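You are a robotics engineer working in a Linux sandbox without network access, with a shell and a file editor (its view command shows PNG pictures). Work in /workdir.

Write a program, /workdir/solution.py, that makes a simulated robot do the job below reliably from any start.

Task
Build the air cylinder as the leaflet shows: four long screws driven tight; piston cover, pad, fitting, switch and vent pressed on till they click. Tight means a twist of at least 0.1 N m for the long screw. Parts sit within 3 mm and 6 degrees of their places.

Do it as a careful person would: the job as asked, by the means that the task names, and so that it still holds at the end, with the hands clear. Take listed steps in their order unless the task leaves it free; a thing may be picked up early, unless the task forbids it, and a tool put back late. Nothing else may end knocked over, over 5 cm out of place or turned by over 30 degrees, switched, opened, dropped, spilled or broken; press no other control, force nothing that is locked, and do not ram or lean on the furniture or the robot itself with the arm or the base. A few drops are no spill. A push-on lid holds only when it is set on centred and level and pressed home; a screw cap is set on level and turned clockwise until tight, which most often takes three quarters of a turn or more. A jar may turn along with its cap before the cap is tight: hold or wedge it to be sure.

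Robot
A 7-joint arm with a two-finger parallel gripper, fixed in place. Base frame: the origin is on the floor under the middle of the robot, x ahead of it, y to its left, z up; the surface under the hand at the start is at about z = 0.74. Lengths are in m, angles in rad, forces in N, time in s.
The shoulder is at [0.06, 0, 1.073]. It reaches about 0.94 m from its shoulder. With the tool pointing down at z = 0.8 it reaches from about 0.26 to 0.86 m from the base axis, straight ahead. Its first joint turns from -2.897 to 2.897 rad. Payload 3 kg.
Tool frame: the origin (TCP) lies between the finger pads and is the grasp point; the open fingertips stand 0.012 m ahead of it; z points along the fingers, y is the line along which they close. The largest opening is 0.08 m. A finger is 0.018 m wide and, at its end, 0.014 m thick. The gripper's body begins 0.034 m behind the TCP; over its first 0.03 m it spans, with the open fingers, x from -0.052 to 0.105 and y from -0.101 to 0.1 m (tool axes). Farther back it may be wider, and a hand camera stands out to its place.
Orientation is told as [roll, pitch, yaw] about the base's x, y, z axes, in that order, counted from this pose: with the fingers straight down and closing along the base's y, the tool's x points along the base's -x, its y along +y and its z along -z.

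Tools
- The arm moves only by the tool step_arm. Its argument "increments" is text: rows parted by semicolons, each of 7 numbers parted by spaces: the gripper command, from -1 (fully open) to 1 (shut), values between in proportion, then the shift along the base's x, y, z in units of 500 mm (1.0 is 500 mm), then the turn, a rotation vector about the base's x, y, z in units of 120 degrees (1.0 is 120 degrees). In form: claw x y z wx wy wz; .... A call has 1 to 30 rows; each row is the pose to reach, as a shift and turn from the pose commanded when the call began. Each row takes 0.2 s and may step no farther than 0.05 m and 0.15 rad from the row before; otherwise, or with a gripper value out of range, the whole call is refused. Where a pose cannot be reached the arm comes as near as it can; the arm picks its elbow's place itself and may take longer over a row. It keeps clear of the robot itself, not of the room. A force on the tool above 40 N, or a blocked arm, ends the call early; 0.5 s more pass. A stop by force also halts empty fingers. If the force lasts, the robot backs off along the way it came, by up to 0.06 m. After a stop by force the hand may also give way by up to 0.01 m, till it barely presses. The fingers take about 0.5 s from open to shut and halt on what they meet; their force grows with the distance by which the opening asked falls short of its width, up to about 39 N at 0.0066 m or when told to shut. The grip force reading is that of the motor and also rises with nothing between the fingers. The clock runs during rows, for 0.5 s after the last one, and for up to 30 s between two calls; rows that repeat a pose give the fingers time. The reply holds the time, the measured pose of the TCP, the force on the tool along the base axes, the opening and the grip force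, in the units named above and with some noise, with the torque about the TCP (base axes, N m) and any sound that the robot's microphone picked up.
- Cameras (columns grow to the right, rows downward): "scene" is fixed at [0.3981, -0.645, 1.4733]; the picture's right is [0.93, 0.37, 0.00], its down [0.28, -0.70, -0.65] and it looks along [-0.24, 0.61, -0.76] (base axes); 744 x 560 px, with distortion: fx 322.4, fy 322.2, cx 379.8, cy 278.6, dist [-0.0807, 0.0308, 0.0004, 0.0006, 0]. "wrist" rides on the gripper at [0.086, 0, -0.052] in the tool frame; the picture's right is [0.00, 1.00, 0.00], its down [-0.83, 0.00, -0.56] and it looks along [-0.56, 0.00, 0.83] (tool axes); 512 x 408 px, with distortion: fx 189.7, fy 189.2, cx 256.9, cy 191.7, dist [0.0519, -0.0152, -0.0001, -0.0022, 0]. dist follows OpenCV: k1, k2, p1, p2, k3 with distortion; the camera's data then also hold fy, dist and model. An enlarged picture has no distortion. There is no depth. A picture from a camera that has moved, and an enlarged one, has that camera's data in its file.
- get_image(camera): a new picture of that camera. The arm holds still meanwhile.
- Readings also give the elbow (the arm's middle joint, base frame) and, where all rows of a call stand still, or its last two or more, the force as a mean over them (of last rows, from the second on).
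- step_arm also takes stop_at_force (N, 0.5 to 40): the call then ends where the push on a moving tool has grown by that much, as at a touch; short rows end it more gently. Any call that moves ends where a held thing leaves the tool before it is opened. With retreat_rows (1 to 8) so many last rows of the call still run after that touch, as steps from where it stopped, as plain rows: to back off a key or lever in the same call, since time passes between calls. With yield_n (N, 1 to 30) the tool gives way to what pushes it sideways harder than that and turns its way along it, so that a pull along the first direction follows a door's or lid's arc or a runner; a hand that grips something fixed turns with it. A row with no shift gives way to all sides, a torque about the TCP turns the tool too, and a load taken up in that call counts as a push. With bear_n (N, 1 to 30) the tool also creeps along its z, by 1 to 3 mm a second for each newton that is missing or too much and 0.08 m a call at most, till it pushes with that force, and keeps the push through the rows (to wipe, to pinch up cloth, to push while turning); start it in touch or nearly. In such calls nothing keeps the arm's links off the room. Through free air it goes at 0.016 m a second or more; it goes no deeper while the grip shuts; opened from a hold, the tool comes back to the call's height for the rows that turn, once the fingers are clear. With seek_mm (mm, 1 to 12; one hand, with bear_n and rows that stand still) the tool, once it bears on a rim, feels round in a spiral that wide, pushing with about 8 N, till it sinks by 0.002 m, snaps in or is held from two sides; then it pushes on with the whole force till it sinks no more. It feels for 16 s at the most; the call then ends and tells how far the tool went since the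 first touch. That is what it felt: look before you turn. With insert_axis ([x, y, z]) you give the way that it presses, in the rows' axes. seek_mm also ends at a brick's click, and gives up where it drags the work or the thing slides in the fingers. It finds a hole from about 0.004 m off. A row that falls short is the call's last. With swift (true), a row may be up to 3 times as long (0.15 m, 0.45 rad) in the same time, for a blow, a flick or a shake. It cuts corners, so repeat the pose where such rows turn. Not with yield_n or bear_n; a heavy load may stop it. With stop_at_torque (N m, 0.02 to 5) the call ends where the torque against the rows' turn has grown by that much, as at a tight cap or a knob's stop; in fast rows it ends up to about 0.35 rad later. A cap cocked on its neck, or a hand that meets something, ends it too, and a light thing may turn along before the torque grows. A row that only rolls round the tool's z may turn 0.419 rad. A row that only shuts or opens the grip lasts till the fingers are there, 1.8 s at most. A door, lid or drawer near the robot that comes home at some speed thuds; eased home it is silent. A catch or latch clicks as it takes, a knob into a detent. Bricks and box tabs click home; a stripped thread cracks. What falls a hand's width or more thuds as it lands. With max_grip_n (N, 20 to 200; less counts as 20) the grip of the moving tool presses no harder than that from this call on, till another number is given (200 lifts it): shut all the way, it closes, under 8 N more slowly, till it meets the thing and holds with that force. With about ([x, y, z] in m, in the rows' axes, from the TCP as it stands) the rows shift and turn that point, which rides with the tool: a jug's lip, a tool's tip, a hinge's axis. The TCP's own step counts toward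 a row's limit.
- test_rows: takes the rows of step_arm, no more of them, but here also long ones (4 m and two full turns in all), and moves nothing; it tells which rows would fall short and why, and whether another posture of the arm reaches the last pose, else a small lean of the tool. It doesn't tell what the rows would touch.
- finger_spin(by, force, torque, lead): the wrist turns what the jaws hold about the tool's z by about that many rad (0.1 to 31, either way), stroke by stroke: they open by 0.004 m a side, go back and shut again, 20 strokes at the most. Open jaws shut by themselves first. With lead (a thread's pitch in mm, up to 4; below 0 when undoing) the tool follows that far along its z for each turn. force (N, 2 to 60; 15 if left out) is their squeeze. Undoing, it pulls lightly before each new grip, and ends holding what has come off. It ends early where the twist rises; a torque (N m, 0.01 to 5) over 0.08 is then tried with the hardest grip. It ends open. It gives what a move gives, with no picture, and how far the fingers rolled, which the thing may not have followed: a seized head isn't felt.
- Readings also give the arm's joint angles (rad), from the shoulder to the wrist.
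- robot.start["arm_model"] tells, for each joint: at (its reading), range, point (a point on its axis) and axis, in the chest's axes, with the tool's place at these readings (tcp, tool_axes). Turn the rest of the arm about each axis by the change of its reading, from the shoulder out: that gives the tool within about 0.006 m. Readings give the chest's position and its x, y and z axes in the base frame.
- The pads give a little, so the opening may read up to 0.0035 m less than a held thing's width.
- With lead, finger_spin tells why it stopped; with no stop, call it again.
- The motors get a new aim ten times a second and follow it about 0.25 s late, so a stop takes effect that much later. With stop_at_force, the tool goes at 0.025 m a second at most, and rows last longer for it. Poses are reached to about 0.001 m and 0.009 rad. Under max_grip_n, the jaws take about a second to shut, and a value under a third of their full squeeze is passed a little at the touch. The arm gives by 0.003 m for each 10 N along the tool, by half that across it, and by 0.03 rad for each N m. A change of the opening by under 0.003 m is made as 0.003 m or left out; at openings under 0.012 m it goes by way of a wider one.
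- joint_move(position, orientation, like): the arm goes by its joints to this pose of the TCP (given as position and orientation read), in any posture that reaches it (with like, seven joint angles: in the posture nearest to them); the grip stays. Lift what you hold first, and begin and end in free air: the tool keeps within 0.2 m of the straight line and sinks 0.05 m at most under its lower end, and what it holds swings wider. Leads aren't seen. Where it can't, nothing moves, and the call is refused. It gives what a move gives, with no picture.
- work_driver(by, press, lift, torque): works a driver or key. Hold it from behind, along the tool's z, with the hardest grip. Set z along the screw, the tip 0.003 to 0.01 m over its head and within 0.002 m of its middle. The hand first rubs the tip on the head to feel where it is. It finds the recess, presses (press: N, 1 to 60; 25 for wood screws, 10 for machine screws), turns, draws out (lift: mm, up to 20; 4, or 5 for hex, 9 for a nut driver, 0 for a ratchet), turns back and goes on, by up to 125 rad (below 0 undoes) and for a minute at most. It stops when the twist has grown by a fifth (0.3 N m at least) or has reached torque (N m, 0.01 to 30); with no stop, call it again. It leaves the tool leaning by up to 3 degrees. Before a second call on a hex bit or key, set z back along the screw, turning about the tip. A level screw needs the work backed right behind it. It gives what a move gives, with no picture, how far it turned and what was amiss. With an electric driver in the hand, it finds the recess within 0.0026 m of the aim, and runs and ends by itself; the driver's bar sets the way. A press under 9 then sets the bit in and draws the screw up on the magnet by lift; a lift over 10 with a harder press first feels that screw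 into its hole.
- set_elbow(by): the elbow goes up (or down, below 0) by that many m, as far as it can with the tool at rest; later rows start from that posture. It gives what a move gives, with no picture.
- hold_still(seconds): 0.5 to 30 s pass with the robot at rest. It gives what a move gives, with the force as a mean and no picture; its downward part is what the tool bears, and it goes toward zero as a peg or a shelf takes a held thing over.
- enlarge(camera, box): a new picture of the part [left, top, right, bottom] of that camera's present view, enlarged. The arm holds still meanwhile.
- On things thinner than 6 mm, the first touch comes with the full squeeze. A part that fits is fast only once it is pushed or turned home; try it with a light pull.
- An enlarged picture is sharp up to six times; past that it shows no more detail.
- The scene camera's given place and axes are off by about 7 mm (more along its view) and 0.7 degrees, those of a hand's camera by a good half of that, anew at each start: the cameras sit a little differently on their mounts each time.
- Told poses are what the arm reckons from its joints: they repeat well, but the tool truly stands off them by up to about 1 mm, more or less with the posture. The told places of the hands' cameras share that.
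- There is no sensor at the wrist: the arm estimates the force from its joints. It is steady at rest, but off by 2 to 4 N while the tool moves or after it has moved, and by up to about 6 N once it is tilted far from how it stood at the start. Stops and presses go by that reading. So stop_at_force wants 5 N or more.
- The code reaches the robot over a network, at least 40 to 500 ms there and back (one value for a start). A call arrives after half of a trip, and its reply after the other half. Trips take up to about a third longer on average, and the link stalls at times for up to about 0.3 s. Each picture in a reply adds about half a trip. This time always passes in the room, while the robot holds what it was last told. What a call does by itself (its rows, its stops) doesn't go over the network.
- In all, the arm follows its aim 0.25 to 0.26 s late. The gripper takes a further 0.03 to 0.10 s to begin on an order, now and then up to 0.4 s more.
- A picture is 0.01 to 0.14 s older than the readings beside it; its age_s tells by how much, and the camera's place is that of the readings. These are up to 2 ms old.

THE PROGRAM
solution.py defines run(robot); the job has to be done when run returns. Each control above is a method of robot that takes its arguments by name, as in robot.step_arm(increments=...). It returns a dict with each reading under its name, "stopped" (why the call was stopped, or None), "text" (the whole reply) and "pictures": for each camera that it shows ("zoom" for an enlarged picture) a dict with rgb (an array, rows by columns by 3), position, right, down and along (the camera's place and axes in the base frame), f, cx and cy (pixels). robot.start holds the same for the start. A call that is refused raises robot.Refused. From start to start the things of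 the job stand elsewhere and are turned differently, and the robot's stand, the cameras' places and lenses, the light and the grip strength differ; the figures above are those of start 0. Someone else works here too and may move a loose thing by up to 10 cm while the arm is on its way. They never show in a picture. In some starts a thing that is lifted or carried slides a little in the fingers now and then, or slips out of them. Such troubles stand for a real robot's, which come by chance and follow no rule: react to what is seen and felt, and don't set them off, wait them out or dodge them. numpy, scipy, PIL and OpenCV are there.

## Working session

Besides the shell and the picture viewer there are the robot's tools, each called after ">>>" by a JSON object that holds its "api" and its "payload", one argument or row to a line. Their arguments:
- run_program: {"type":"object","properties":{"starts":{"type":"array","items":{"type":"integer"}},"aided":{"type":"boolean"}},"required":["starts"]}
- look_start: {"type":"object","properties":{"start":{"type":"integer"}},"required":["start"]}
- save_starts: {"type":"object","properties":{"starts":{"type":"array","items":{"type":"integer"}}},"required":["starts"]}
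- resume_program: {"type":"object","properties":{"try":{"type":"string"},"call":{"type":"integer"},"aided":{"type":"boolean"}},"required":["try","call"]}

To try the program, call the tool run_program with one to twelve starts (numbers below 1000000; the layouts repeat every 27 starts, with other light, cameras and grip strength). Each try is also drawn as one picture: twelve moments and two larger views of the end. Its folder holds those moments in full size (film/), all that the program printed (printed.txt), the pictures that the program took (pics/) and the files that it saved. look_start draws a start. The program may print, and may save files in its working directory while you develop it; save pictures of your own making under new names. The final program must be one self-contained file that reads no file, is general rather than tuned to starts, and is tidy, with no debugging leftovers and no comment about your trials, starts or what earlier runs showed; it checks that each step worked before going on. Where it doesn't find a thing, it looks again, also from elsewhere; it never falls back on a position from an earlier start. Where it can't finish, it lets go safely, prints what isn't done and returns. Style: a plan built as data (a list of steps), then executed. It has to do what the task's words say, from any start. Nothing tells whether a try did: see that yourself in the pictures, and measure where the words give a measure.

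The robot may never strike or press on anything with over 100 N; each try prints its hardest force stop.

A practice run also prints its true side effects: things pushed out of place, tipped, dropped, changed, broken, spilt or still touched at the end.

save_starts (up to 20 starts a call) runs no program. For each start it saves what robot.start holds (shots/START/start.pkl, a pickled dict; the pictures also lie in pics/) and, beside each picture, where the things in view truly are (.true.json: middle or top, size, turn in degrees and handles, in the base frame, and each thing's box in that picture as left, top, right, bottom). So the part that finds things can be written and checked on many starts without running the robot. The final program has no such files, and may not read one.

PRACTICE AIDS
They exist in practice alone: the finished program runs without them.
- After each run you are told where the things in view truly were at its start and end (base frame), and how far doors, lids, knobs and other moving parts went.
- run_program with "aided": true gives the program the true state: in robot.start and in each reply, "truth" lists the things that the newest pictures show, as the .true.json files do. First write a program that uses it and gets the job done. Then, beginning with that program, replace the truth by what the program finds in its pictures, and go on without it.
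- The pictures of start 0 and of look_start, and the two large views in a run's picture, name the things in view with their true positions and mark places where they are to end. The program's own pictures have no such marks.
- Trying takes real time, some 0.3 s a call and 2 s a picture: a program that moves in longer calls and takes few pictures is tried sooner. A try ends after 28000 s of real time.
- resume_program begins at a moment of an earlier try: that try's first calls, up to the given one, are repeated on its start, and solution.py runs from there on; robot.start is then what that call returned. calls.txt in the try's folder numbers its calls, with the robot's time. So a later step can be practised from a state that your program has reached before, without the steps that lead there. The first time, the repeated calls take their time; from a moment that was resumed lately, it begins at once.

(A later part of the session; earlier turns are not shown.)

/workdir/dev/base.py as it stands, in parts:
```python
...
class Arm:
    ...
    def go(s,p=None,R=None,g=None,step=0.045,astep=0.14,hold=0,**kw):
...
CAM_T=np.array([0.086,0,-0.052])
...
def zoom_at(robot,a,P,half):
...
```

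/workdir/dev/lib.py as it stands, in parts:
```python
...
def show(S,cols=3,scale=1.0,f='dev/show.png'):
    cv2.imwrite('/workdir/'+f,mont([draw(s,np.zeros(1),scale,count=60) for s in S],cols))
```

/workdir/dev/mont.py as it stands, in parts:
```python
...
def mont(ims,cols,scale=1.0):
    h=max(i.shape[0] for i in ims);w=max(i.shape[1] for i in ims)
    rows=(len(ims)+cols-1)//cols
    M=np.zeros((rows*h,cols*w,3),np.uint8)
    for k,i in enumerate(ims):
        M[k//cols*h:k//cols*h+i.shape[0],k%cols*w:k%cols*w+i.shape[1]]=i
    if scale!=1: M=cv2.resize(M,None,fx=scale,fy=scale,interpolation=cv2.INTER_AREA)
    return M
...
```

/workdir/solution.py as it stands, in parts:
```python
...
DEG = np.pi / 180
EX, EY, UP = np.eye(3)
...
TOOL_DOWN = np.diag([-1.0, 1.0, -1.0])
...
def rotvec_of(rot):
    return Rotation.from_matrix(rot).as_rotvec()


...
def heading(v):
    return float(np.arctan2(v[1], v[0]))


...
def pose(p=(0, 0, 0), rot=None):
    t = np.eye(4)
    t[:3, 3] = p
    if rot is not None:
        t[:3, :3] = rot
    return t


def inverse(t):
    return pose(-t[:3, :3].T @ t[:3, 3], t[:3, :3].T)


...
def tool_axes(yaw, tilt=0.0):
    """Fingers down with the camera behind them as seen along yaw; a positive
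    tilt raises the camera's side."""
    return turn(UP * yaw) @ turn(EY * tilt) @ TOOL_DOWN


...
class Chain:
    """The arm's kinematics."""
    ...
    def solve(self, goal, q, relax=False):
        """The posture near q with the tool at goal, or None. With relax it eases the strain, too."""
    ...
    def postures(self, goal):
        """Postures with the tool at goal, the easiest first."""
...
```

```bash
cd /workdir && cat dev/lib.py dev/base.py dev/e2.py dev/cal2.py dev/show.py dev/rect.py; ls runs runs/011_start4/pics; cat runs/011_start4/printed.txt
```

```text
import glob,pickle,sys,time
for f in sorted(glob.glob('/workdir/dev/src/*.py')): exec(compile(open(f).read(),f,'exec'))
from mont import mont
EYE0=pose([0.0864,0,-0.052],np.stack([EY,np.cross([-0.5615,0,0.8275],EY),[-0.5615,0,0.8275]],1))
def told(z): return pose(z['position'],Rotation.from_matrix(np.stack([z['right'],z['down'],z['along']],1)).as_matrix())
def draw(s,x,scale=1,col=(0,0,255),im=None,count=25):
    if im is None: im=cv2.resize(s.view.rgb[...,::-1],None,fx=scale,fy=scale,interpolation=cv2.INTER_CUBIC)
    px,n,m=s.edges(x,count)
    for p in (px+0.5)*scale-0.5: 
        q=tuple(np.round(p).astype(int)); 
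        if 0<=q[0]<im.shape[1] and 0<=q[1]<im.shape[0]: im[q[1],q[0]]=col
    return im
def line_res(sights,x,width=1.5):
    """per line mean residual solved as radial / z offsets (mm)"""
    shape=sights[0].shape; keep=shape.lines; sol=shape.solids
    for k,l in enumerate(keep):
        A=[];b=[];w=[]
        for s in sights:
            t=s.place(x); eye=inverse(t)[:3,3]
            if len(l)==2: P=np.linspace(l[0],l[1],42)[1:-1]; W=np.tile(unit(l[1]-l[0]),(40,1))
            else: P=l[:-1]; W=unit(np.roll(P,-1,0)-np.roll(P,1,0))
            ok=~shape.hides(P,eye)&s.view.within(s.view.project(apply(t,P)),5)
            for sh,wh in s.screens: ok&=~sh.hides(apply(inverse(wh)@t,P),inverse(wh)[:3,3])
            P=P[ok];W=W[ok]
            if len(P)<3: continue
            pr=lambda Q:s.view.project(apply(t,Q))
            px=pr(P); n=unit(pr(P+W*1e-4)-px)[:,::-1]*[1,-1]
            o,wt=nearest_edges(s.view,px,n,width)
            D=[EX,EY,UP]+([np.cross(W,UP)] if len(l)>2 else [])
            A.append(np.stack([((pr(P+d*1e-5)-px)*n).sum(1)*100 for d in D],1)); b.append(o); w.append(wt)
        if not A: continue
        A=np.vstack(A);b=np.concatenate(b);w=np.concatenate(w); st=np.zeros(A.shape[1])
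        for _ in range(6):
            tr=w/(1+((b-A@st)/1.0)**2)**2; st=np.linalg.solve((A.T*tr)@A+np.eye(len(st))*2,(A.T*tr)@b)
        desc=f'line {np.round(l[0]/MM,1)}->{np.round(l[1]/MM,1)}' if len(l)==2 else f'circ c{np.round(l[:-1].mean(0)/MM,1)} r{length(l[0]-l[:-1].mean(0))/MM:.2f}'
        print(desc,'n',len(b),'sup %.2f'%tr.mean(),'d',np.round(st,2))
np.set_printoptions(suppress=True,linewidth=200,precision=4)
Lathe_skin,Block_skin=Lathe.skin,Block.skin
def fit_dims(build,dims,items,widths=(4,3,2,1.5,1.2,1,1),prior=3.0,verbose=True,fixed=()):
    """items: list of (view, place(y)->pose in camera, screens); y shared unknown vector with spread"""
    (items,spread)=items; names=[n for n in dims if n not in fixed]; dims=dict(dims); d0=dict(dims); spread=np.array(spread,float); y=np.zeros(len(spread))
    def mk(dd):
        Lathe.skin=lambda s,st:Lathe_skin(s,0.02); Block.skin=lambda s,st:Block_skin(s,0.05)
        try: return build(**dd)
        finally: Lathe.skin,Block.skin=Lathe_skin,Block_skin
    def pts(shape,eye,counts=None,step=0.0006):
        L=shape.lines+[l for so in shape.solids for l in so.outline(eye)]; P=[];W=[];C=[]
        if counts is not None and len(counts)!=len(L): return None
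        for k,l in enumerate(L):
            run=np.r_[0,np.cumsum(np.linalg.norm(np.diff(l,axis=0),axis=1))]+1e-12*np.arange(len(l))
            c=counts[k] if counts else max(2,min(80,round(run[-1]/step))); at=(np.arange(c)+.5)/c*run[-1]
            P.append(np.stack([np.interp(at,run,l[:,j]) for j in range(3)],1)); W.append(unit(np.diff(l,axis=0))[np.clip(np.searchsorted(run,at)-1,0,len(l)-2)]); C.append(c)
        return np.vstack(P),np.vstack(W),C
    for width in widths:
        shape=mk(dims); alts=[mk({**dims,n:dims[n]+0.01}) for n in names]
        A=[];b=[];w=[]
        for v,place,screens in items:
            t=place(y); eye=inverse(t)[:3,3]; P,W,C=pts(shape,eye)
            ok=~shape.hides(P,eye)&v.within(v.project(apply(t,P)),5)
            for sh,wh in screens: ok&=~sh.hides(apply(inverse(wh)@t,P),inverse(wh)[:3,3])
            if ok.sum()<3: continue
            px=v.project(apply(t,P[ok])); n=unit(v.project(apply(t,P[ok]+W[ok]*1e-4))-px)[:,::-1]*[1,-1]
            o,wt=nearest_edges(v,px,n,width)
            cols=[]
            for a in alts:
                q=pts(a,eye,C); cols.append(((v.project(apply(t,q[0][ok]))-px)*n).sum(1)/0.01*prior if q else 0*o)
            cols+=[((v.project(apply(place(y+1e-5*e),P[ok]))-px)*n).sum(1)/1e-5*s for e,s in zip(np.eye(len(y)),spread)]
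            A.append(np.stack(cols,1));b.append(o);w.append(wt)
        A=np.vstack(A);b=np.concatenate(b);w=np.concatenate(w); st=np.zeros(A.shape[1])
        cur=np.r_[[(dims[n]-d0[n])/prior for n in names],y/spread]
        for _ in range(4):
            tr=w/(1+((b-A@st)/width)**2)**2; Hm=(A.T*tr*.1)@A+np.eye(len(st)); st=np.linalg.solve(Hm,(A.T*tr*.1)@b-cur)
        for k,n in enumerate(names): dims[n]+=st[k]*prior
        y=y+st[len(names):]*spread
    sd=np.sqrt(np.diag(np.linalg.inv(Hm)))
    if verbose: print('sup %.2f'%tr.mean(),' '.join(f'{n}={dims[n]:.2f}({sd[k]*prior:.2f})' for k,n in enumerate(names)),'| y',np.round(y[:12]*1000,2))
    shape=build(**dims)
    return dims,y,[Sighting(v,shape,lambda x,p=place:p(y),sc) for v,place,sc in items]
def show(S,cols=3,scale=1.0,f='dev/show.png'):
    cv2.imwrite('/workdir/'+f,mont([draw(s,np.zeros(1),scale,count=60) for s in S],cols))
import numpy as np, cv2, pickle, time
from scipy.spatial.transform import Rotation as Rot
R0=np.diag([-1.,1.,-1.])
def rotm(o): return Rot.from_euler('xyz',o).as_matrix()@R0
def Rz(a): return Rot.from_rotvec([0,0,a]).as_matrix()
def Ry(a): return Rot.from_rotvec([0,a,0]).as_matrix()
def Rx(a): return Rot.from_rotvec([a,0,0]).as_matrix()
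class Arm:
    def __init__(s,robot):
        s.r=robot; s.last=robot.start
        s.p=np.array(s.last['position']); s.R=rotm(s.last['orientation']); s.g=-1.
    def go(s,p=None,R=None,g=None,step=0.045,astep=0.14,hold=0,**kw):
        p=s.p if p is None else np.array(p,float); R=s.R if R is None else R
        if g is not None: s.g=g
        while True:
            d=p-s.p; w=Rot.from_matrix(R@s.R.T).as_rotvec()
            n=max(1,int(np.ceil(max(np.linalg.norm(d)/step,np.linalg.norm(w)/astep))))
            m=min(n,30-hold)
            rows=[(s.g,*(d*k/n/0.5),*(w*k/n/np.radians(120))) for k in list(range(1,m+1))+[m]*hold]
            s.last=s.r.step_arm(increments='; '.join(' '.join(f'{v:.6f}' for v in r) for r in rows),**kw)
            s.p=s.p+d*m/n; s.R=Rot.from_rotvec(w*m/n).as_matrix()@s.R
            if s.last['stopped']:
                print('STOPPED',s.last['stopped'])
                s.p=np.array(s.last['position']); s.R=rotm(s.last['orientation']); break
            if m==n: break
        return s.last
CAM_T=np.array([0.086,0,-0.052])
def cam_R():
    al=np.array([-0.5642,0,0.8256]); ri=np.array([0,1.,0]); return np.stack([ri,np.cross(al,ri),al],1)
def zoom_at(robot,a,P,half):
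    w=robot.start['pictures']['wrist'] if 'wrist' in robot.start['pictures'] else WRIST
    R=rotm(a.last['orientation']); p=np.array(a.last['position'])
    Rc=R@cam_R(); c=p+R@CAM_T
    q=Rc.T@(np.array(P)-c)
    uv,_=cv2.projectPoints(q[None],np.zeros(3),np.zeros(3),np.array([[w['f'],0,w['cx']],[0,w['fy'],w['cy']],[0,0,1]]),np.array(w['dist']))
    u,v=uv.ravel(); h=max(half/q[2]*w['f'],34); hw=h*512/408
    u=np.clip(u,hw,512-hw); v=np.clip(v,h,408-h)
    r=robot.enlarge(camera='wrist',box=[int(u-hw),int(v-h),int(u+hw),int(v+h)])
    z=dict(r['pictures']['zoom']); z['tcp']=p; z['R']=R; z['truth']=r.get('truth')
    return z
WRIST=dict(f=189.7,fy=189.2,cx=256.9,cy=191.7,dist=[0.0519,-0.0152,-0.0001,-0.0022,0])
import pickle
def T_of(r): return pose(r['position'],Rotation.from_euler('xyz',r['orientation']).as_matrix()@TOOL_DOWN)
def run(robot):
    ch=Chain(robot.start); out={}
    eye,F=pickle.load(open('/workdir/dev/eye4.pkl','rb'))
    a=Arm(robot)
    def jump(T,k=0):
        qs=ch.postures(T); q=qs[k]; c0=a.last['clock']
        r=robot.joint_move(position=list(map(float,T[:3,3])),orientation=list(map(float,Rotation.from_matrix(T[:3,:3]@TOOL_DOWN).as_euler('xyz'))),like=list(map(float,q)))
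        print('jump dt %.1f'%(r['clock']-c0),'dq %.2f'%np.abs(q-a.last['joint angles']).max(),np.round(q,2),np.round(np.array(r['joint angles'])-q,2),np.round((T_of(r)[:3,3]-T[:3,3])*1000,1),r['stopped'],np.round(r['ft_force'],1))
        a.last=r; a.p=T[:3,3].copy(); a.R=T[:3,:3].copy(); return r
    yaw=heading(F[:3,1])
    print(jump(pose(F[:3,3]+[0,0,0.3],tool_axes(yaw)))['text'][-300:])
    L=[]
    for k in range(3):
        z=robot.enlarge(camera='wrist',box=[120,235,390,330])['pictures']['zoom']; L.append(np.r_[z['position'],z['along'],z['right']]); print(z['rgb'].shape,z['f'])
    print(np.round((np.array(L)-L[0])*1000,1))
    L=[]
    for k in range(4):
        r=robot.hold_still(seconds=0.5); L.append(np.r_[r['position'],r['orientation']])
    print(np.round((np.array(L)-L[0])*1000,1))
    def fing(n,g,box):
        a.go(g=g,hold=2); z=dict(robot.enlarge(camera='wrist',box=box)['pictures']['zoom']); z['w']=a.last['gripper_width']; out[n]=z
    fing('fo',-1,[130,235,385,340]); fing('fl',-1,[125,240,215,312]); fing('fr',-1,[295,240,385,312]); fing('fm',0.5,[206,240,306,320]); fing('fc',1,[206,240,306,320])
    def view(n,P,d,yw,t,half):
        R=tool_axes(yw,t); al=R@np.array([-np.sin(0.42),0,np.cos(0.42)]); jump(pose(np.array(P)-al*d-R@CAM_T,R)); out[n]=zoom_at(robot,a,P,half)
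    view('d0',[0.75,0.21,0.86],0.36,yaw,-0.15,0.13)
    view('d1',[0.75,0.21,0.86],0.36,yaw-1.2,-0.3,0.13)
    view('d2',[0.72,0.16,0.84],0.40,yaw-0.6,0.15,0.14)
    view('s0',[0.67,0.10,0.82],0.33,yaw-0.8,0.0,0.09)
    out['s1']=zoom_at(robot,a,[0.658,0.113,0.88],0.01)
    view('l0',[0.68,0.62,0.88],0.5,yaw,-0.4,0.25)
    view('l1',[0.68,0.62,0.88],0.55,yaw-0.9,-0.3,0.25)
    view('r0',[0.26,0.56,0.76],0.40,yaw,0.3,0.09)
    view('r1',[0.29,0.50,0.76],0.38,yaw+0.8,-0.2,0.11)
    view('h0',[0.53,0.18,0.75],0.35,yaw-0.8,-0.1,0.07)
    for dy in (-0.8,0.8):
        T=pose(F[:3,3]+[0,0,0.30],tool_axes(yaw+np.pi+dy,78*DEG))
        print([np.round(q,2) for q in ch.postures(T)])
        jump(T); q=np.array(a.last['joint angles'])
        a.go(a.p+[0,0,-0.1]); print(' pred',np.round(ch.solve(pose(a.p,a.R),q),2),a.last['joint angles'],a.last['ft_force'])
        a.go(hold=15); print(' hold',a.last['joint angles'],a.last['ft_force'])
        out[f'hz{dy}']=zoom_at(robot,a,F[:3,3]+[0,0,0.034],0.06)
        a.go(a.p+[0,0,0.15])
    pickle.dump(out,open('close.pkl','wb'))
from lib import *
H=34
def fixture(PH,px,py,b0,b1,by,br,bh,bc,hr,hc,sx,s0,s1,hx,cr,port,pr): return Shape(Block((-px,-py,0),(px,py,PH)),Block((b0,-by,PH),(b1,by,H)),Lathe([(br,H),(br,H+bh-bc),(br-bc,H+bh)],[(hr,H),(hr,H+bh-hc),(hr+hc,H+bh)]),
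  lines=rectangle(-sx,s0,sx,s1,PH+0.2)+[circle(cr,H,(x,y)) for x in(-hx,hx) for y in (-hx,hx)]+[circle(pr,H,(port,0))])
d=pickle.load(open('runs/010_start4/close.pkl','rb'))
keys=['f0.19_0','f0.19_-1.57','f0.19_1.57','f0.19_2.6','f0.1_0','low','tp','tm','hi']
F=nudged(pose([0.469,0.353,0.736],turn(UP*(0.78-np.pi/2))),np.array([1.9178,2.9362,3.6518,0,0,8.3179])*MM); eye=nudged(EYE0,np.array([2.9664,3.22,-3.2688,1.4721,0.708,-5.1804])*MM)
V=[View(d[k],told(d[k])@inverse(EYE0),0.08) for k in keys]
dims=dict(PH=12,px=90,py=55,b0=-63.5,b1=67.5,by=29,br=19.7,bh=10,bc=1.5,hr=6.2,hc=1,sx=70,s0=-53,s1=-47.3,hx=21,cr=5.7,port=52,pr=5)
items=[(v,lambda y,v=v,i=i:inverse(v.tool@nudged(eye,y[6:12]))@nudged(nudged(F,y[:6]),np.r_[y[12+3*i:15+3*i],0,0,0]),[]) for i,v in enumerate(V)]
dims,y,S=fit_dims(fixture,dims,(items,[.003]*3+[.001,.001,.005]+[.003]*3+[.005]*3+[.0001]*27))
print(nudged(F,y[:6])[:3,3],nudged(eye,y[6:12])[:3,3],y[12:].reshape(-1,3)*1000)
eye=nudged(eye,y[6:12]); pickle.dump((eye,nudged(F,y[:6])),open('dev/eye4.pkl','wb'))
d.update({'o_'+k:v for k,v in pickle.load(open('runs/007_start4/close.pkl','rb')).items()})
def part(keys,build,dims,T,spread,**kw):
    V=[View(d[k],told(d[k])@inverse(EYE0),0.08) for k in keys]
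    S=[Sighting(v,build(**dims),lambda x,v=v:inverse(v.tool@eye)@nudged(T,x)) for v in V]
    x,sup=fit_edges(S,spread); T2=nudged(T,x)
    dims,y,S=fit_dims(build,dims,([(v,lambda y,v=v:inverse(v.tool@eye)@nudged(T2,y),[]) for v in V],spread),**kw)
    print('   ',keys[0],nudged(T2,y)[:3,3],rotvec_of(nudged(T2,y)[:3,:3])/DEG); return S
R=lambda od,id,h,b,l:Shape(ring(od,id,h,b,l))
sp=[.002,.002,.001,1e-4,1e-4,1e-4]
S=part(['seal0','seal1'],R,dict(od=39,id=21,h=8,b=.8,l=1),pose([.6,.322,.74]),sp)
S+=part(['cover0','cover1'],R,dict(od=37,id=17,h=8,b=.8,l=1),pose([.362,.628,.74]),sp)
sp[2]=.0002
S+=part(['bumper0'],R,dict(od=30,id=17,h=8,b=.8,l=1),pose([.35,.72,.74]),sp,fixed=('h',))
S+=part(['o_magnet'],R,dict(od=37,id=21,h=8,b=.8,l=1),pose([.231,.431,.74]),sp)
S+=part(['wiper0'],R,dict(od=26,id=17,h=8,b=.8,l=1),pose([.719,.3,.74]),sp,fixed=('h','od'))
S+=part(['pad0','pad1','o_pad'],lambda r,h,b,c:Shape(Lathe([(r,0),(r,h-c),(r-b,h)])),dict(r=18,h=23,b=2.5,c=2.5),pose([.577,.051,.74]),sp)
S+=part(['bush0','bush1','o_bush'],lambda r,h,f,R,i,l:Shape(Lathe([(r,0),(r,h-f),(R,h-f),(R,h-.5),(R-.5,h)],[(i,0),(i,h-l),(i+l,h)])),dict(r=11,h=21,f=5,R=15,i=8.3,l=.8),pose([.672,-.024,.74]),sp)
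show(S,5,0.7)
import pickle,sys,cv2,numpy as np
sys.path.insert(0,'dev')
from mont import mont
d=pickle.load(open(sys.argv[1],'rb'))
keys=sys.argv[2:] or list(d)
ims=[]
for k in keys:
    im=d[k]['rgb'][::-1,::-1,::-1].copy(); cv2.putText(im,k,(5,20),0,0.7,(0,255,255),2); ims.append(im)
cv2.imwrite('dev/show.png',mont(ims,3 if len(ims)>4 else 2))
import pickle,glob,numpy as np,cv2,sys
sys.path.insert(0,'dev')
from mont import mont
def rect(z,O,ex,ey,half,res):
    Rc=np.stack([z['right'],z['down'],z['along']],1)
    K=np.array([[z['f'],0,z['cx']],[0,z['f'],z['cy']],[0,0,1]])
    nx,ny=int(2*half[0]/res),int(2*half[1]/res)
    H=K@Rc.T@np.stack([ex*res,-ey*res,O-ex*half[0]+ey*half[1]-z['position']],1)
    im=cv2.warpPerspective(z['rgb'],H,(nx,ny),flags=cv2.INTER_CUBIC|cv2.WARP_INVERSE_MAP)[...,::-1].copy()
    for i in np.arange(-20,21)*0.01:
        for j in np.arange(-20,21)*0.01:
            cv2.circle(im,(int(round((half[0]+i)/res)),int(round((half[1]-j)/res))),2 if i==0 or j==0 else 1,(0,0,255),-1)
    return im
if __name__=='__main__':
    d=pickle.load(open('runs/010_start4/close.pkl','rb'))
    y=0.78; ex=np.array([np.sin(y),-np.cos(y),0]); ey=np.array([np.cos(y),np.sin(y),0])
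    ims=[rect(d[k],np.array([0.469,0.353,0.77]),ex,ey,(0.095,0.065),0.00025) for k in ('tp','f0.19_2.6','f0.19_-1.57','f0.19_1.57')]
    cv2.imwrite('dev/show.png',mont(ims,2))
runs:
002_start1
004_start4
005_start4
006_start4
007_start4
008_start4
009_start11
009_start14
009_start2
009_start22
009_start3
009_start7
010_start4
011_start4

runs/011_start4/pics:
000_scene.json
000_scene.png
000_wrist.json
000_wrist.png
002_zoom.json
002_zoom.png
003_zoom.json
003_zoom.png
004_zoom.json
004_zoom.png
011_zoom.json
011_zoom.png
013_zoom.json
013_zoom.png
016_zoom.json
016_zoom.png
018_zoom.json
018_zoom.png
020_zoom.json
020_zoom.png
023_zoom.json
023_zoom.png
025_zoom.json
025_zoom.png
028_zoom.json
028_zoom.png
030_zoom.json
030_zoom.png
031_zoom.json
031_zoom.png
033_zoom.json
033_zoom.png
jump dt 1.9 dq 0.68 [ 0.71  0.02  0.    2.13 -0.    0.99 -0.07] [-0.11  0.    0.11 -0.   -0.01  0.    0.  ] [-0.2  0.6 -0.4] None [-1.   0.1  0.6]
791]
ft_force: [-1.0, 0.1, 0.6]
moment: [-0.09, -0.14, 0.06]
gripper_width: 0.0799
grip_force: 0.0
joint angles: [0.6, 0.023, 0.115, 2.124, -0.009, 0.998, -0.07]
elbow: [0.128, 0.058, 1.3871]
chest position: [-0.0001, 0.0, 1.073]
chest axes: [[1.0, 0.0002, 0.0], [-0.0002, 1.0, 0.0], [0.0, 0.0, 1.0]]
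(410, 512, 3) 368.1
(410, 512, 3) 368.1
(410, 512, 3) 368.1
[[ 0.   0.   0.   0.   0.   0.   0.   0.   0. ]
 [ 0.1 -0.2  0.1  0.4  0.5  0.4  0.5  0.5  0.6]
 [ 0.2 -0.4  0.   0.6  0.6  0.5  0.9  0.9  0.9]]
[[0. 0. 0. 0. 0. 0.]
 [0. 0. 0. 0. 0. 0.]
 [0. 0. 0. 0. 0. 0.]
 [0. 0. 0. 0. 0. 0.]]
jump dt 1.9 dq 0.55 [ 0.19  0.16  0.01  1.76  0.09  1.1  -0.62] [ 0.  0. -0. -0.  0.  0.  0.] [ 0.3 -1.2  0.2] None [-1.4  0.4  0.3]
jump dt 3.3 dq 1.67 [ 0.55  0.1  -0.06  1.9  -0.28  0.97  1.05] [-0.09 -0.    0.1   0.   -0.01 -0.    0.01] [ 0.3  0.  -0.2] None [-0.5 -0.5  0.1]
jump dt 2.3 dq 1.01 [0.24 0.42 0.   1.23 0.01 1.64 0.05] [-0.03  0.    0.04 -0.   -0.01  0.    0.01] [ 0.2 -0.5  0.1] None [-0.7 -2.4 -0.2]
jump dt 2.3 dq 0.76 [ 0.18  0.07 -0.    1.99  0.    1.09  0.19] [ 0. -0. -0.  0. -0. -0. -0.] [-0.1 -0.1  0.3] None [-0.4  0.7 -0.9]
jump dt 2.3 dq 0.60 [ 0.78 -0.08  0.    1.94  0.    0.88 -0.  ] [-0.01 -0.    0.02  0.01 -0.   -0.01 -0.  ] [-1.3  0.6  0.7] None [-1.9 -0.1 -1.8]
Traceback (most recent call last):
  File "solution.py", line 520, in run
    view('l1',[0.68,0.62,0.88],0.55,yaw-0.9,-0.3,0.25)
    ~~~~^^^^^^^^^^^^^^^^^^^^^^^^^^^^^^^^^^^^^^^^^^^^^^
  File "solution.py", line 513, in view
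    R=tool_axes(yw,t); al=R@np.array([-np.sin(0.42),0,np.cos(0.42)]); jump(pose(np.array(P)-al*d-R@CAM_T,R)); out[n]=zoom_at(robot,a,P,half)
                                                                      ~~~~^^^^^^^^^^^^^^^^^^^^^^^^^^^^^^^^^^
  File "solution.py", line 495, in jump
    qs=ch.postures(T); q=qs[k]; c0=a.last['clock']
                         ~~^^^
IndexError: list index out of range
```

View /workdir/start0/pics/000_scene.png

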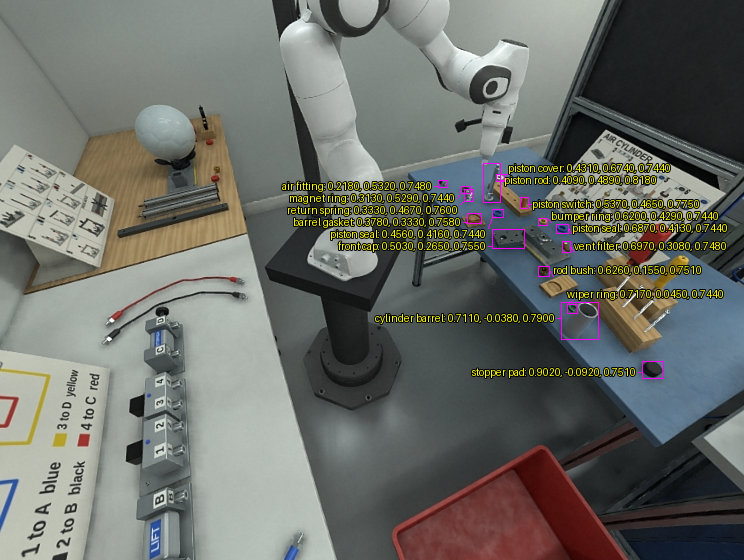

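```bash
cd /workdir && cat dev/mont.py; cat runs/011_start4/pics/023_zoom.json; python3 - <<'E'
import cv2,sys
sys.path.insert(0,'dev')
from mont import mont
ims=[cv2.imread(f'runs/011_start4/pics/{n}_zoom.png')[::-1,::-1].copy() for n in ('023','025','028','030','031','033')]
cv2.imwrite('dev/show.png',mont(ims,3))
ims=[cv2.imread(f'runs/011_start4/pics/{n}_zoom.png') for n in ('002','011','013','016','018','020')]
cv2.imwrite('dev/show2.png',mont(ims,3))
E
```

```text
import pickle,sys,numpy as np,cv2
def mont(ims,cols,scale=1.0):
    h=max(i.shape[0] for i in ims);w=max(i.shape[1] for i in ims)
    rows=(len(ims)+cols-1)//cols
    M=np.zeros((rows*h,cols*w,3),np.uint8)
    for k,i in enumerate(ims):
        M[k//cols*h:k//cols*h+i.shape[0],k%cols*w:k%cols*w+i.shape[1]]=i
    if scale!=1: M=cv2.resize(M,None,fx=scale,fy=scale,interpolation=cv2.INTER_AREA)
    return M
if __name__=='__main__':
    for a in range(0,14,6):
        ims=[]
        for s in range(a,min(a+6,14)):
            d=pickle.load(open(f'shots/{s}/start.pkl','rb'))
            im=d['pictures']['scene']['rgb'][...,::-1].copy()
            cv2.putText(im,str(s),(10,30),0,1,(0,255,255),2)
            ims.append(im)
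            print(s,d['position'],d['orientation'],d['pictures']['scene']['position'],d['pictures']['scene']['f'],d['pictures']['wrist']['f'],d['pictures']['wrist']['rgb'].shape,d['pictures']['scene']['rgb'].shape,d['chest position'],d['joint angles'])
        cv2.imwrite(f'dev/m{a}.png',mont(ims,3,0.85))
{"position": [0.6127, 0.071, 1.163], "right": [-0.7067, 0.7075, 0.0005], "down": [0.5205, 0.5194, 0.6777], "along": [0.4792, 0.4792, -0.7353], "f": 563.8, "cx": 254.9, "cy": 304.5, "age_s": 0.025}
```

View /workdir/dev/show.png

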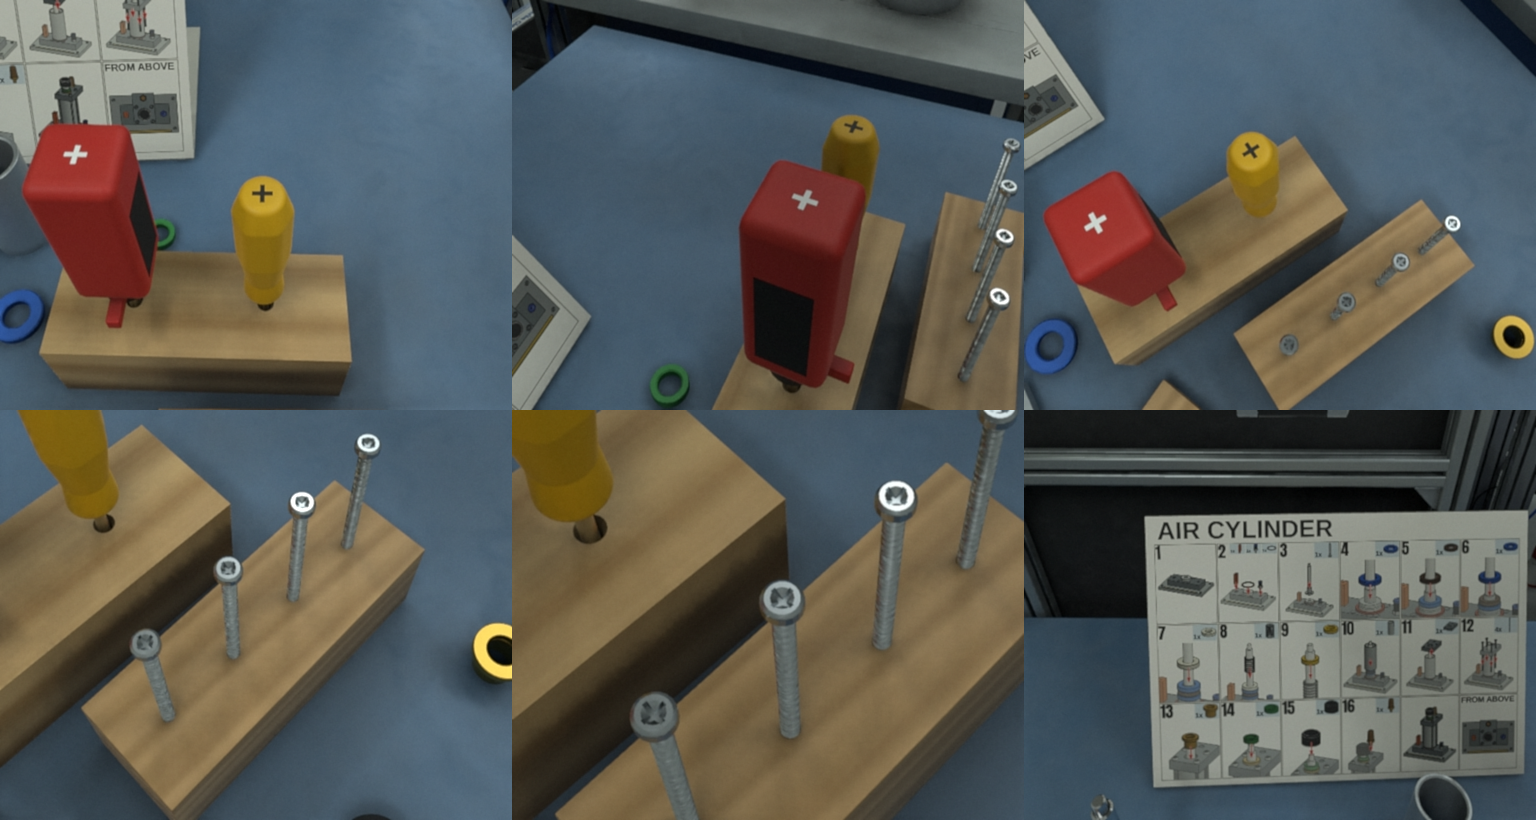

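View /workdir/dev/show2.png

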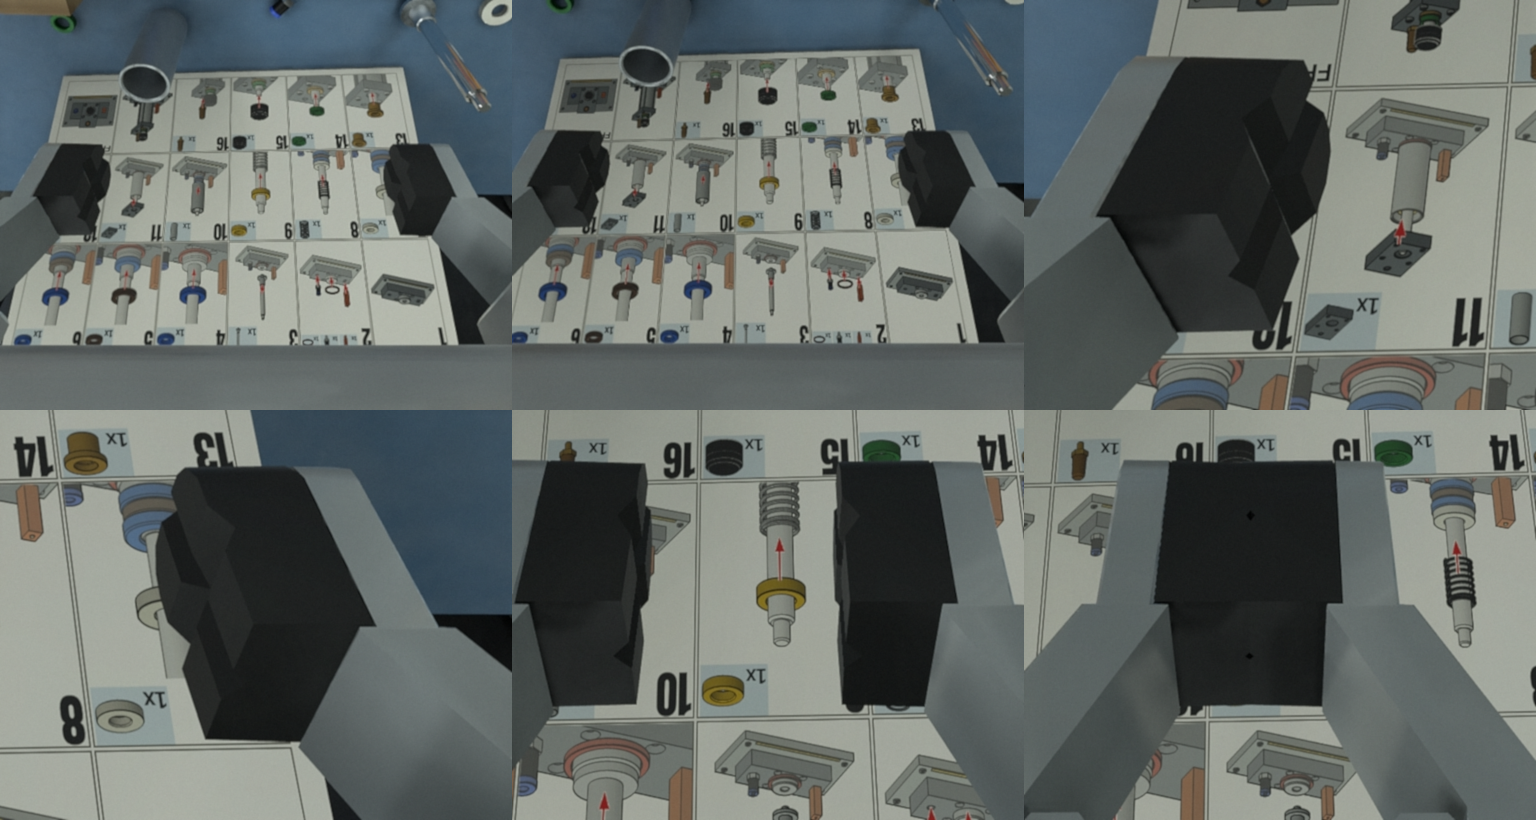

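View /workdir/dev/leaf.png

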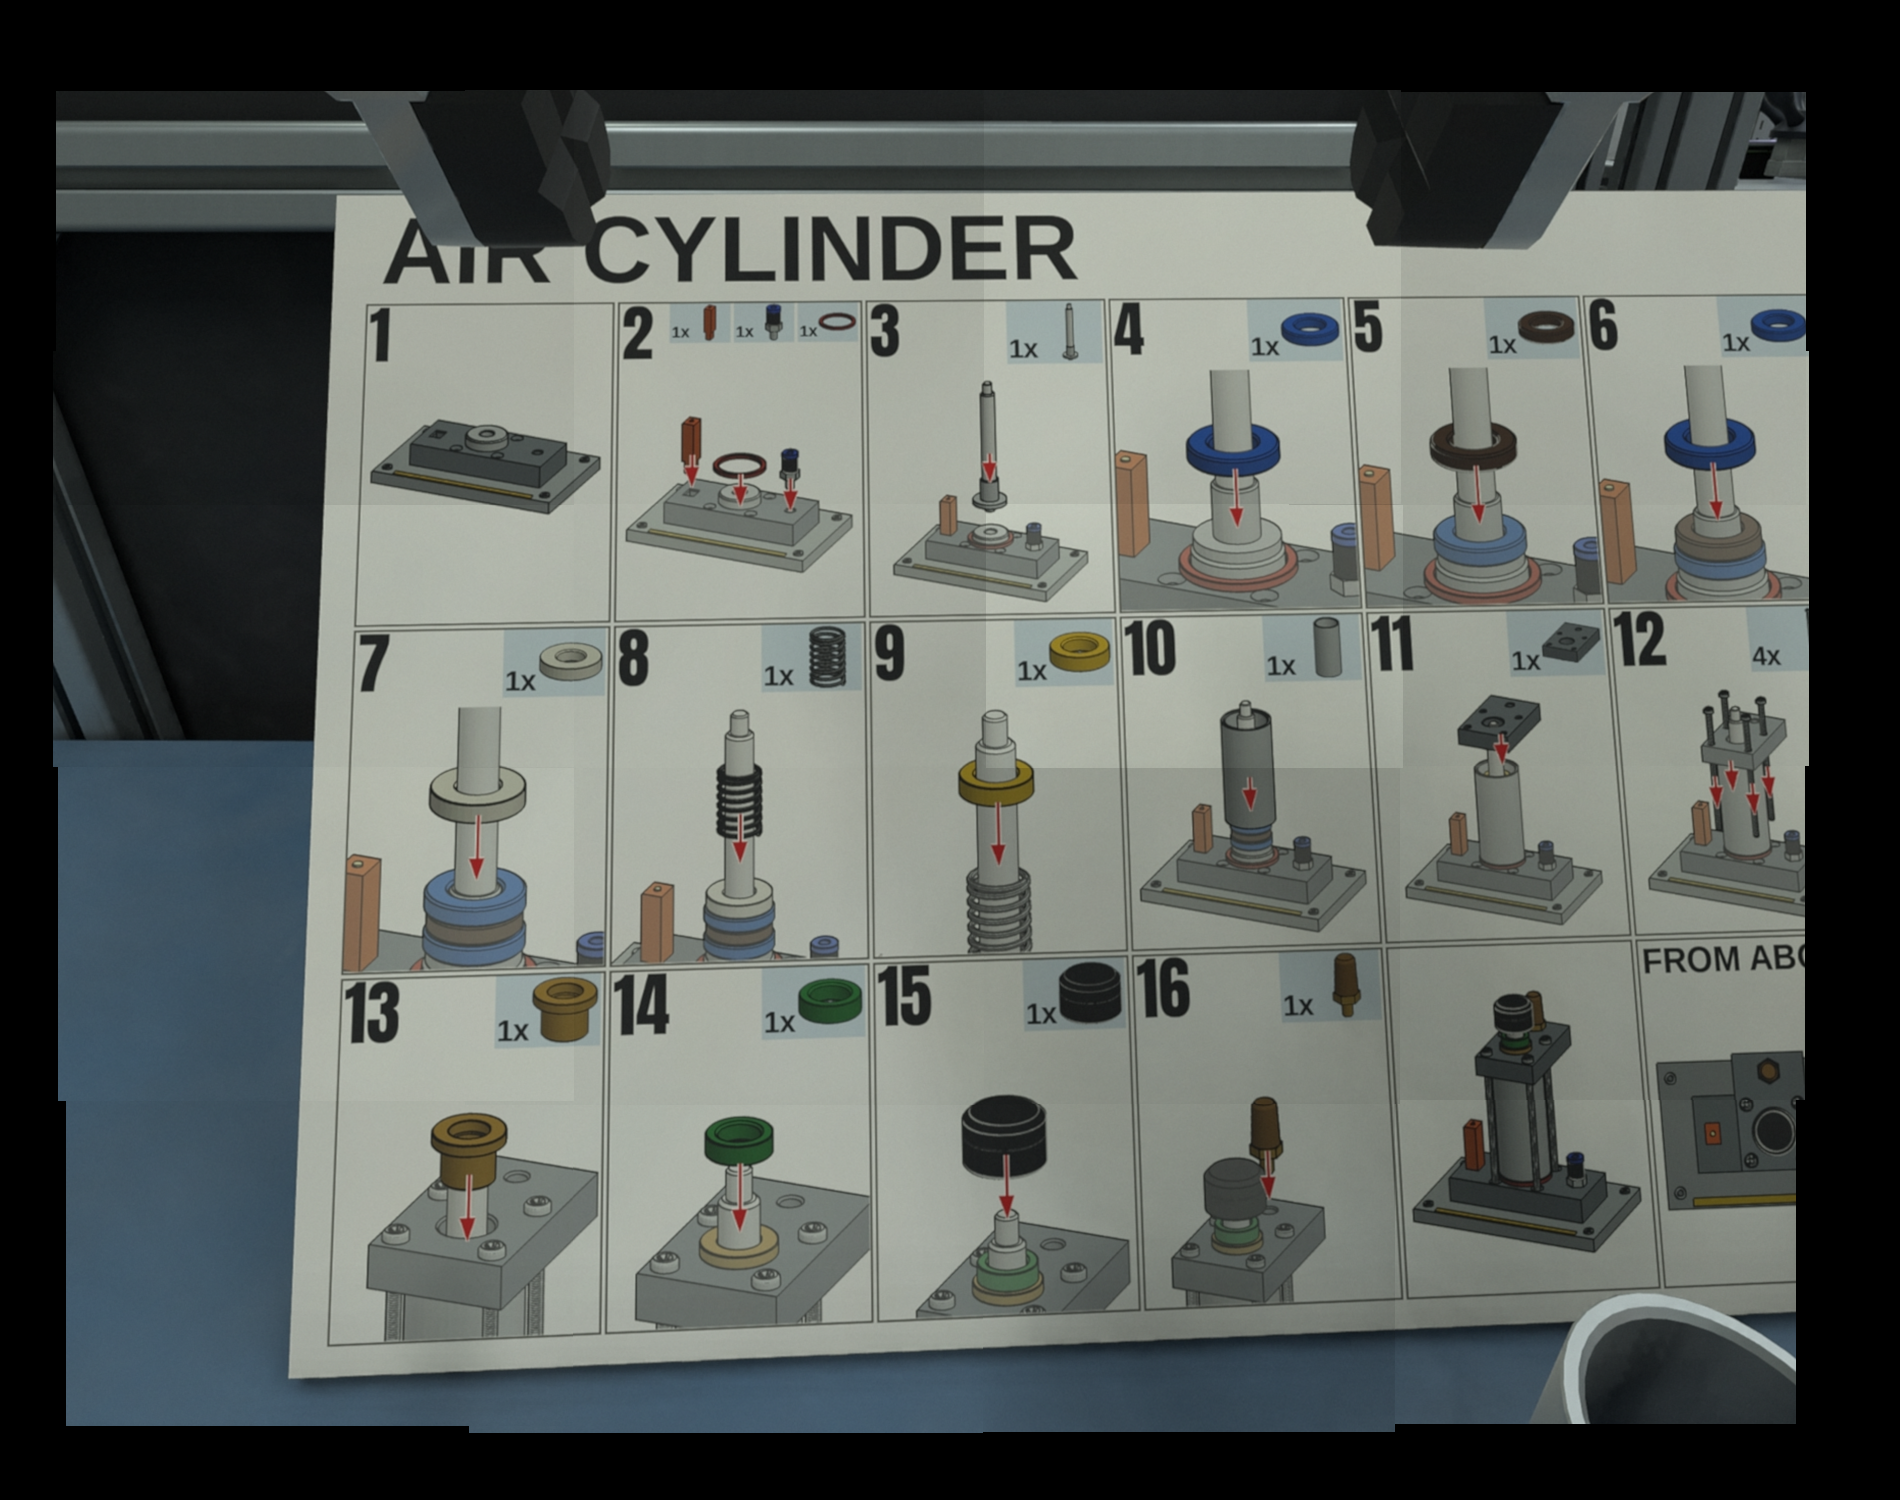

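```bash
cd /workdir && cat > dev/e2.py <<'E'
import pickle
def T_of(r): return pose(r['position'],Rotation.from_euler('xyz',r['orientation']).as_matrix()@TOOL_DOWN)
EYE0=pose([0.0864,0,-0.052],np.stack([EY,np.cross([-0.5615,0,0.8275],EY),[-0.5615,0,0.8275]],1))
def told(z): return pose(z['position'],Rotation.from_matrix(np.stack([z['right'],z['down'],z['along']],1)).as_matrix())
def run(robot):
    ch=Chain(robot.start); out={}
    eye,F=pickle.load(open('/workdir/dev/eye4.pkl','rb'))
    a=Arm(robot)
    def jump(T,k=0):
        qs=ch.postures(T)
        if not qs: print('no posture'); return None
        q=qs[k]; c0=a.last['clock']
        r=robot.joint_move(position=list(map(float,T[:3,3])),orientation=list(map(float,Rotation.from_matrix(T[:3,:3]@TOOL_DOWN).as_euler('xyz'))),like=list(map(float,q)))
        r2=robot.hold_still(seconds=0.5)
        print('dt %.1f'%(r['clock']-c0),np.round(q,2),np.round(np.array(r['joint angles'])-q,2),np.round((T_of(r)[:3,3]-T[:3,3])*1000,1),np.round((T_of(r2)[:3,3]-T[:3,3])*1000,1),np.round(rotvec_of(T_of(r2)[:3,:3]@T[:3,:3].T)*1000,1),np.round(r2['ft_force'],1))
        a.last=r2; a.p=T[:3,3].copy(); a.R=T[:3,:3].copy(); return r
    yaw=heading(F[:3,1])
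    def view(n,P,d,yw,t,half):
        R=tool_axes(yw,t); al=R@np.array([-np.sin(0.42),0,np.cos(0.42)])
        if jump(pose(np.array(P)-al*d-R@CAM_T,R)) is None: return
        out[n]=z=zoom_at(robot,a,P,half); d=inverse(T_of(a.last))@told(z)@inverse(EYE0)
        print('   told-vs-tcp',np.round(d[:3,3]*1000,1),np.round(a.R@d[:3,3]*1000,1),np.round(rotvec_of(d[:3,:3])*1000,1))
    view('l1',[0.68,0.62,0.88],0.45,yaw-0.7,-0.1,0.25)
    view('l2',[0.68,0.62,0.88],0.45,yaw+0.7,-0.1,0.25)
    view('r0',[0.26,0.56,0.76],0.36,yaw,0.1,0.07)
    view('r1',[0.26,0.56,0.76],0.36,yaw+1.0,-0.2,0.07)
    view('r2',[0.26,0.56,0.76],0.36,yaw-1.0,-0.2,0.07)
    view('g0',[0.31,0.44,0.76],0.33,yaw+0.8,-0.2,0.07)
    view('g1',[0.31,0.44,0.76],0.33,yaw-0.8,-0.2,0.07)
    view('h0',[0.53,0.18,0.75],0.35,yaw-0.8,-0.1,0.07)
    view('h1',[0.53,0.18,0.75],0.35,yaw+0.4,-0.1,0.07)
    pickle.dump(out,open('close.pkl','wb'))
    for dy in (-0.8,0.8):
        T=pose(F[:3,3]+[0,0,0.30],tool_axes(yaw+np.pi+dy,78*DEG))
        print([np.round(q,2) for q in ch.postures(T)])
        if jump(T) is None: continue
        q=np.array(a.last['joint angles'])
        a.go(a.p+[0,0,-0.1]); print(' pred',ch.solve(pose(a.p,a.R),q),a.last['joint angles'],a.last['ft_force'])
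        a.go(hold=15); print(' hold',a.last['joint angles'],a.last['ft_force'])
        out[f'hz{dy}']=zoom_at(robot,a,F[:3,3]+[0,0,0.034],0.06)
        a.go(a.p+[0,0,0.15])
    pickle.dump(out,open('close.pkl','wb'))
E
cat dev/src/*.py dev/base.py dev/e2.py > solution.py; python3 - <<'E'
import json,pickle
t=json.load(open('/workdir/shots/4/pics/000_scene.true.json')) if False else None
import glob
print(glob.glob('/workdir/shots/4/*')+glob.glob('/workdir/shots/4/*/*'))
E
cat dev/tr.py
```

```text
['/workdir/shots/4/start.pkl', '/workdir/shots/4/pics', '/workdir/shots/4/pics/000_wrist.true.json', '/workdir/shots/4/pics/000_scene.png', '/workdir/shots/4/pics/000_wrist.json', '/workdir/shots/4/pics/000_scene.json', '/workdir/shots/4/pics/000_scene.true.json', '/workdir/shots/4/pics/000_wrist.png']
import json,numpy as np,collections
D=collections.defaultdict(list)
for s in range(30):
    T={}
    for c in ('scene','wrist'):
        for t in json.load(open(f'shots/{s}/pics/000_{c}.true.json'))['things']:
            T[(t['name'],tuple(t['centre']))]=t
    for t in T.values(): D[t['name']].append((s,t))
for n,l in D.items():
    print('==',n,len(l),l[0][1]['size'])
    print('  '+' | '.join(f"{s}:r{np.hypot(t['centre'][0]-.06,t['centre'][1]):.2f} t{t['tilt']} z{t['foot_top_z'][0]:.3f}" for s,t in l))
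```

```bash
cd /workdir && python3 - <<'E'
import json
for c in ('scene','wrist'):
    d=json.load(open(f'shots/4/pics/000_{c}.true.json'))
    print([k for k in d])
    for t in d['things']: print(c,t['name'],t['centre'],t.get('turn'),t['tilt'])
print(d['things'][0])
E
```

```text
['time_s', 'things']
scene piston rod [0.427, 0.562, 0.818] None 0
scene piston seal [0.6, 0.322, 0.744] None 0
scene magnet ring [0.231, 0.431, 0.744] None 0
scene piston seal [0.327, 0.818, 0.744] None 0
scene return spring [0.067, 0.602, 0.76] None 0
scene bumper ring [0.35, 0.72, 0.744] None 0
scene barrel gasket [0.338, 0.429, 0.758] None 0
scene cylinder barrel [0.642, 0.386, 0.79] None 0
scene front cap [0.485, 0.201, 0.753] None 8
scene rod bush [0.672, -0.024, 0.751] None 0
scene piston cover [0.362, 0.628, 0.744] None 0
scene stopper pad [0.577, 0.051, 0.751] None 0
scene air fitting [0.521, 0.455, 0.748] None 91
scene vent filter [0.188, 0.537, 0.748] None 92
scene piston switch [0.301, 0.524, 0.775] None 0
scene long screw [0.629, 0.141, 0.815] None 0
['time_s', 'things']
wrist piston rod [0.427, 0.562, 0.818] None 0
wrist piston seal [0.6, 0.322, 0.744] None 0
wrist magnet ring [0.231, 0.431, 0.744] None 0
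wrist piston seal [0.327, 0.818, 0.744] None 0
wrist return spring [0.067, 0.602, 0.76] None 0
wrist bumper ring [0.35, 0.72, 0.744] None 0
wrist barrel gasket [0.338, 0.429, 0.758] None 0
wrist cylinder barrel [0.642, 0.386, 0.79] None 0
wrist front cap [0.485, 0.201, 0.753] None 8
wrist rod bush [0.672, -0.024, 0.751] None 0
wrist piston cover [0.362, 0.628, 0.744] None 0
wrist stopper pad [0.577, 0.051, 0.751] None 0
wrist air fitting [0.521, 0.455, 0.748] None 91
wrist vent filter [0.188, 0.537, 0.748] None 92
wrist piston switch [0.301, 0.524, 0.775] None 0
wrist long screw [0.629, 0.141, 0.815] None 0
{'name': 'piston rod', 'centre': [0.427, 0.562, 0.818], 'size': [0.037, 0.037, 0.156], 'yaw': 165.0, 'tilt': 0, 'foot_top_z': [0.74, 0.895]}
```

```bash
cd /workdir && sed -i 's/\[0.26,0.56,0.76\]/[0.285,0.54,0.765]/; s/\[0.31,0.44,0.76\]/[0.338,0.429,0.755]/; s/\[0.53,0.18,0.75\]/[0.52,0.18,0.75]/' dev/e2.py && cat dev/src/*.py dev/base.py dev/e2.py > solution.py
```

```text
(no output)
```

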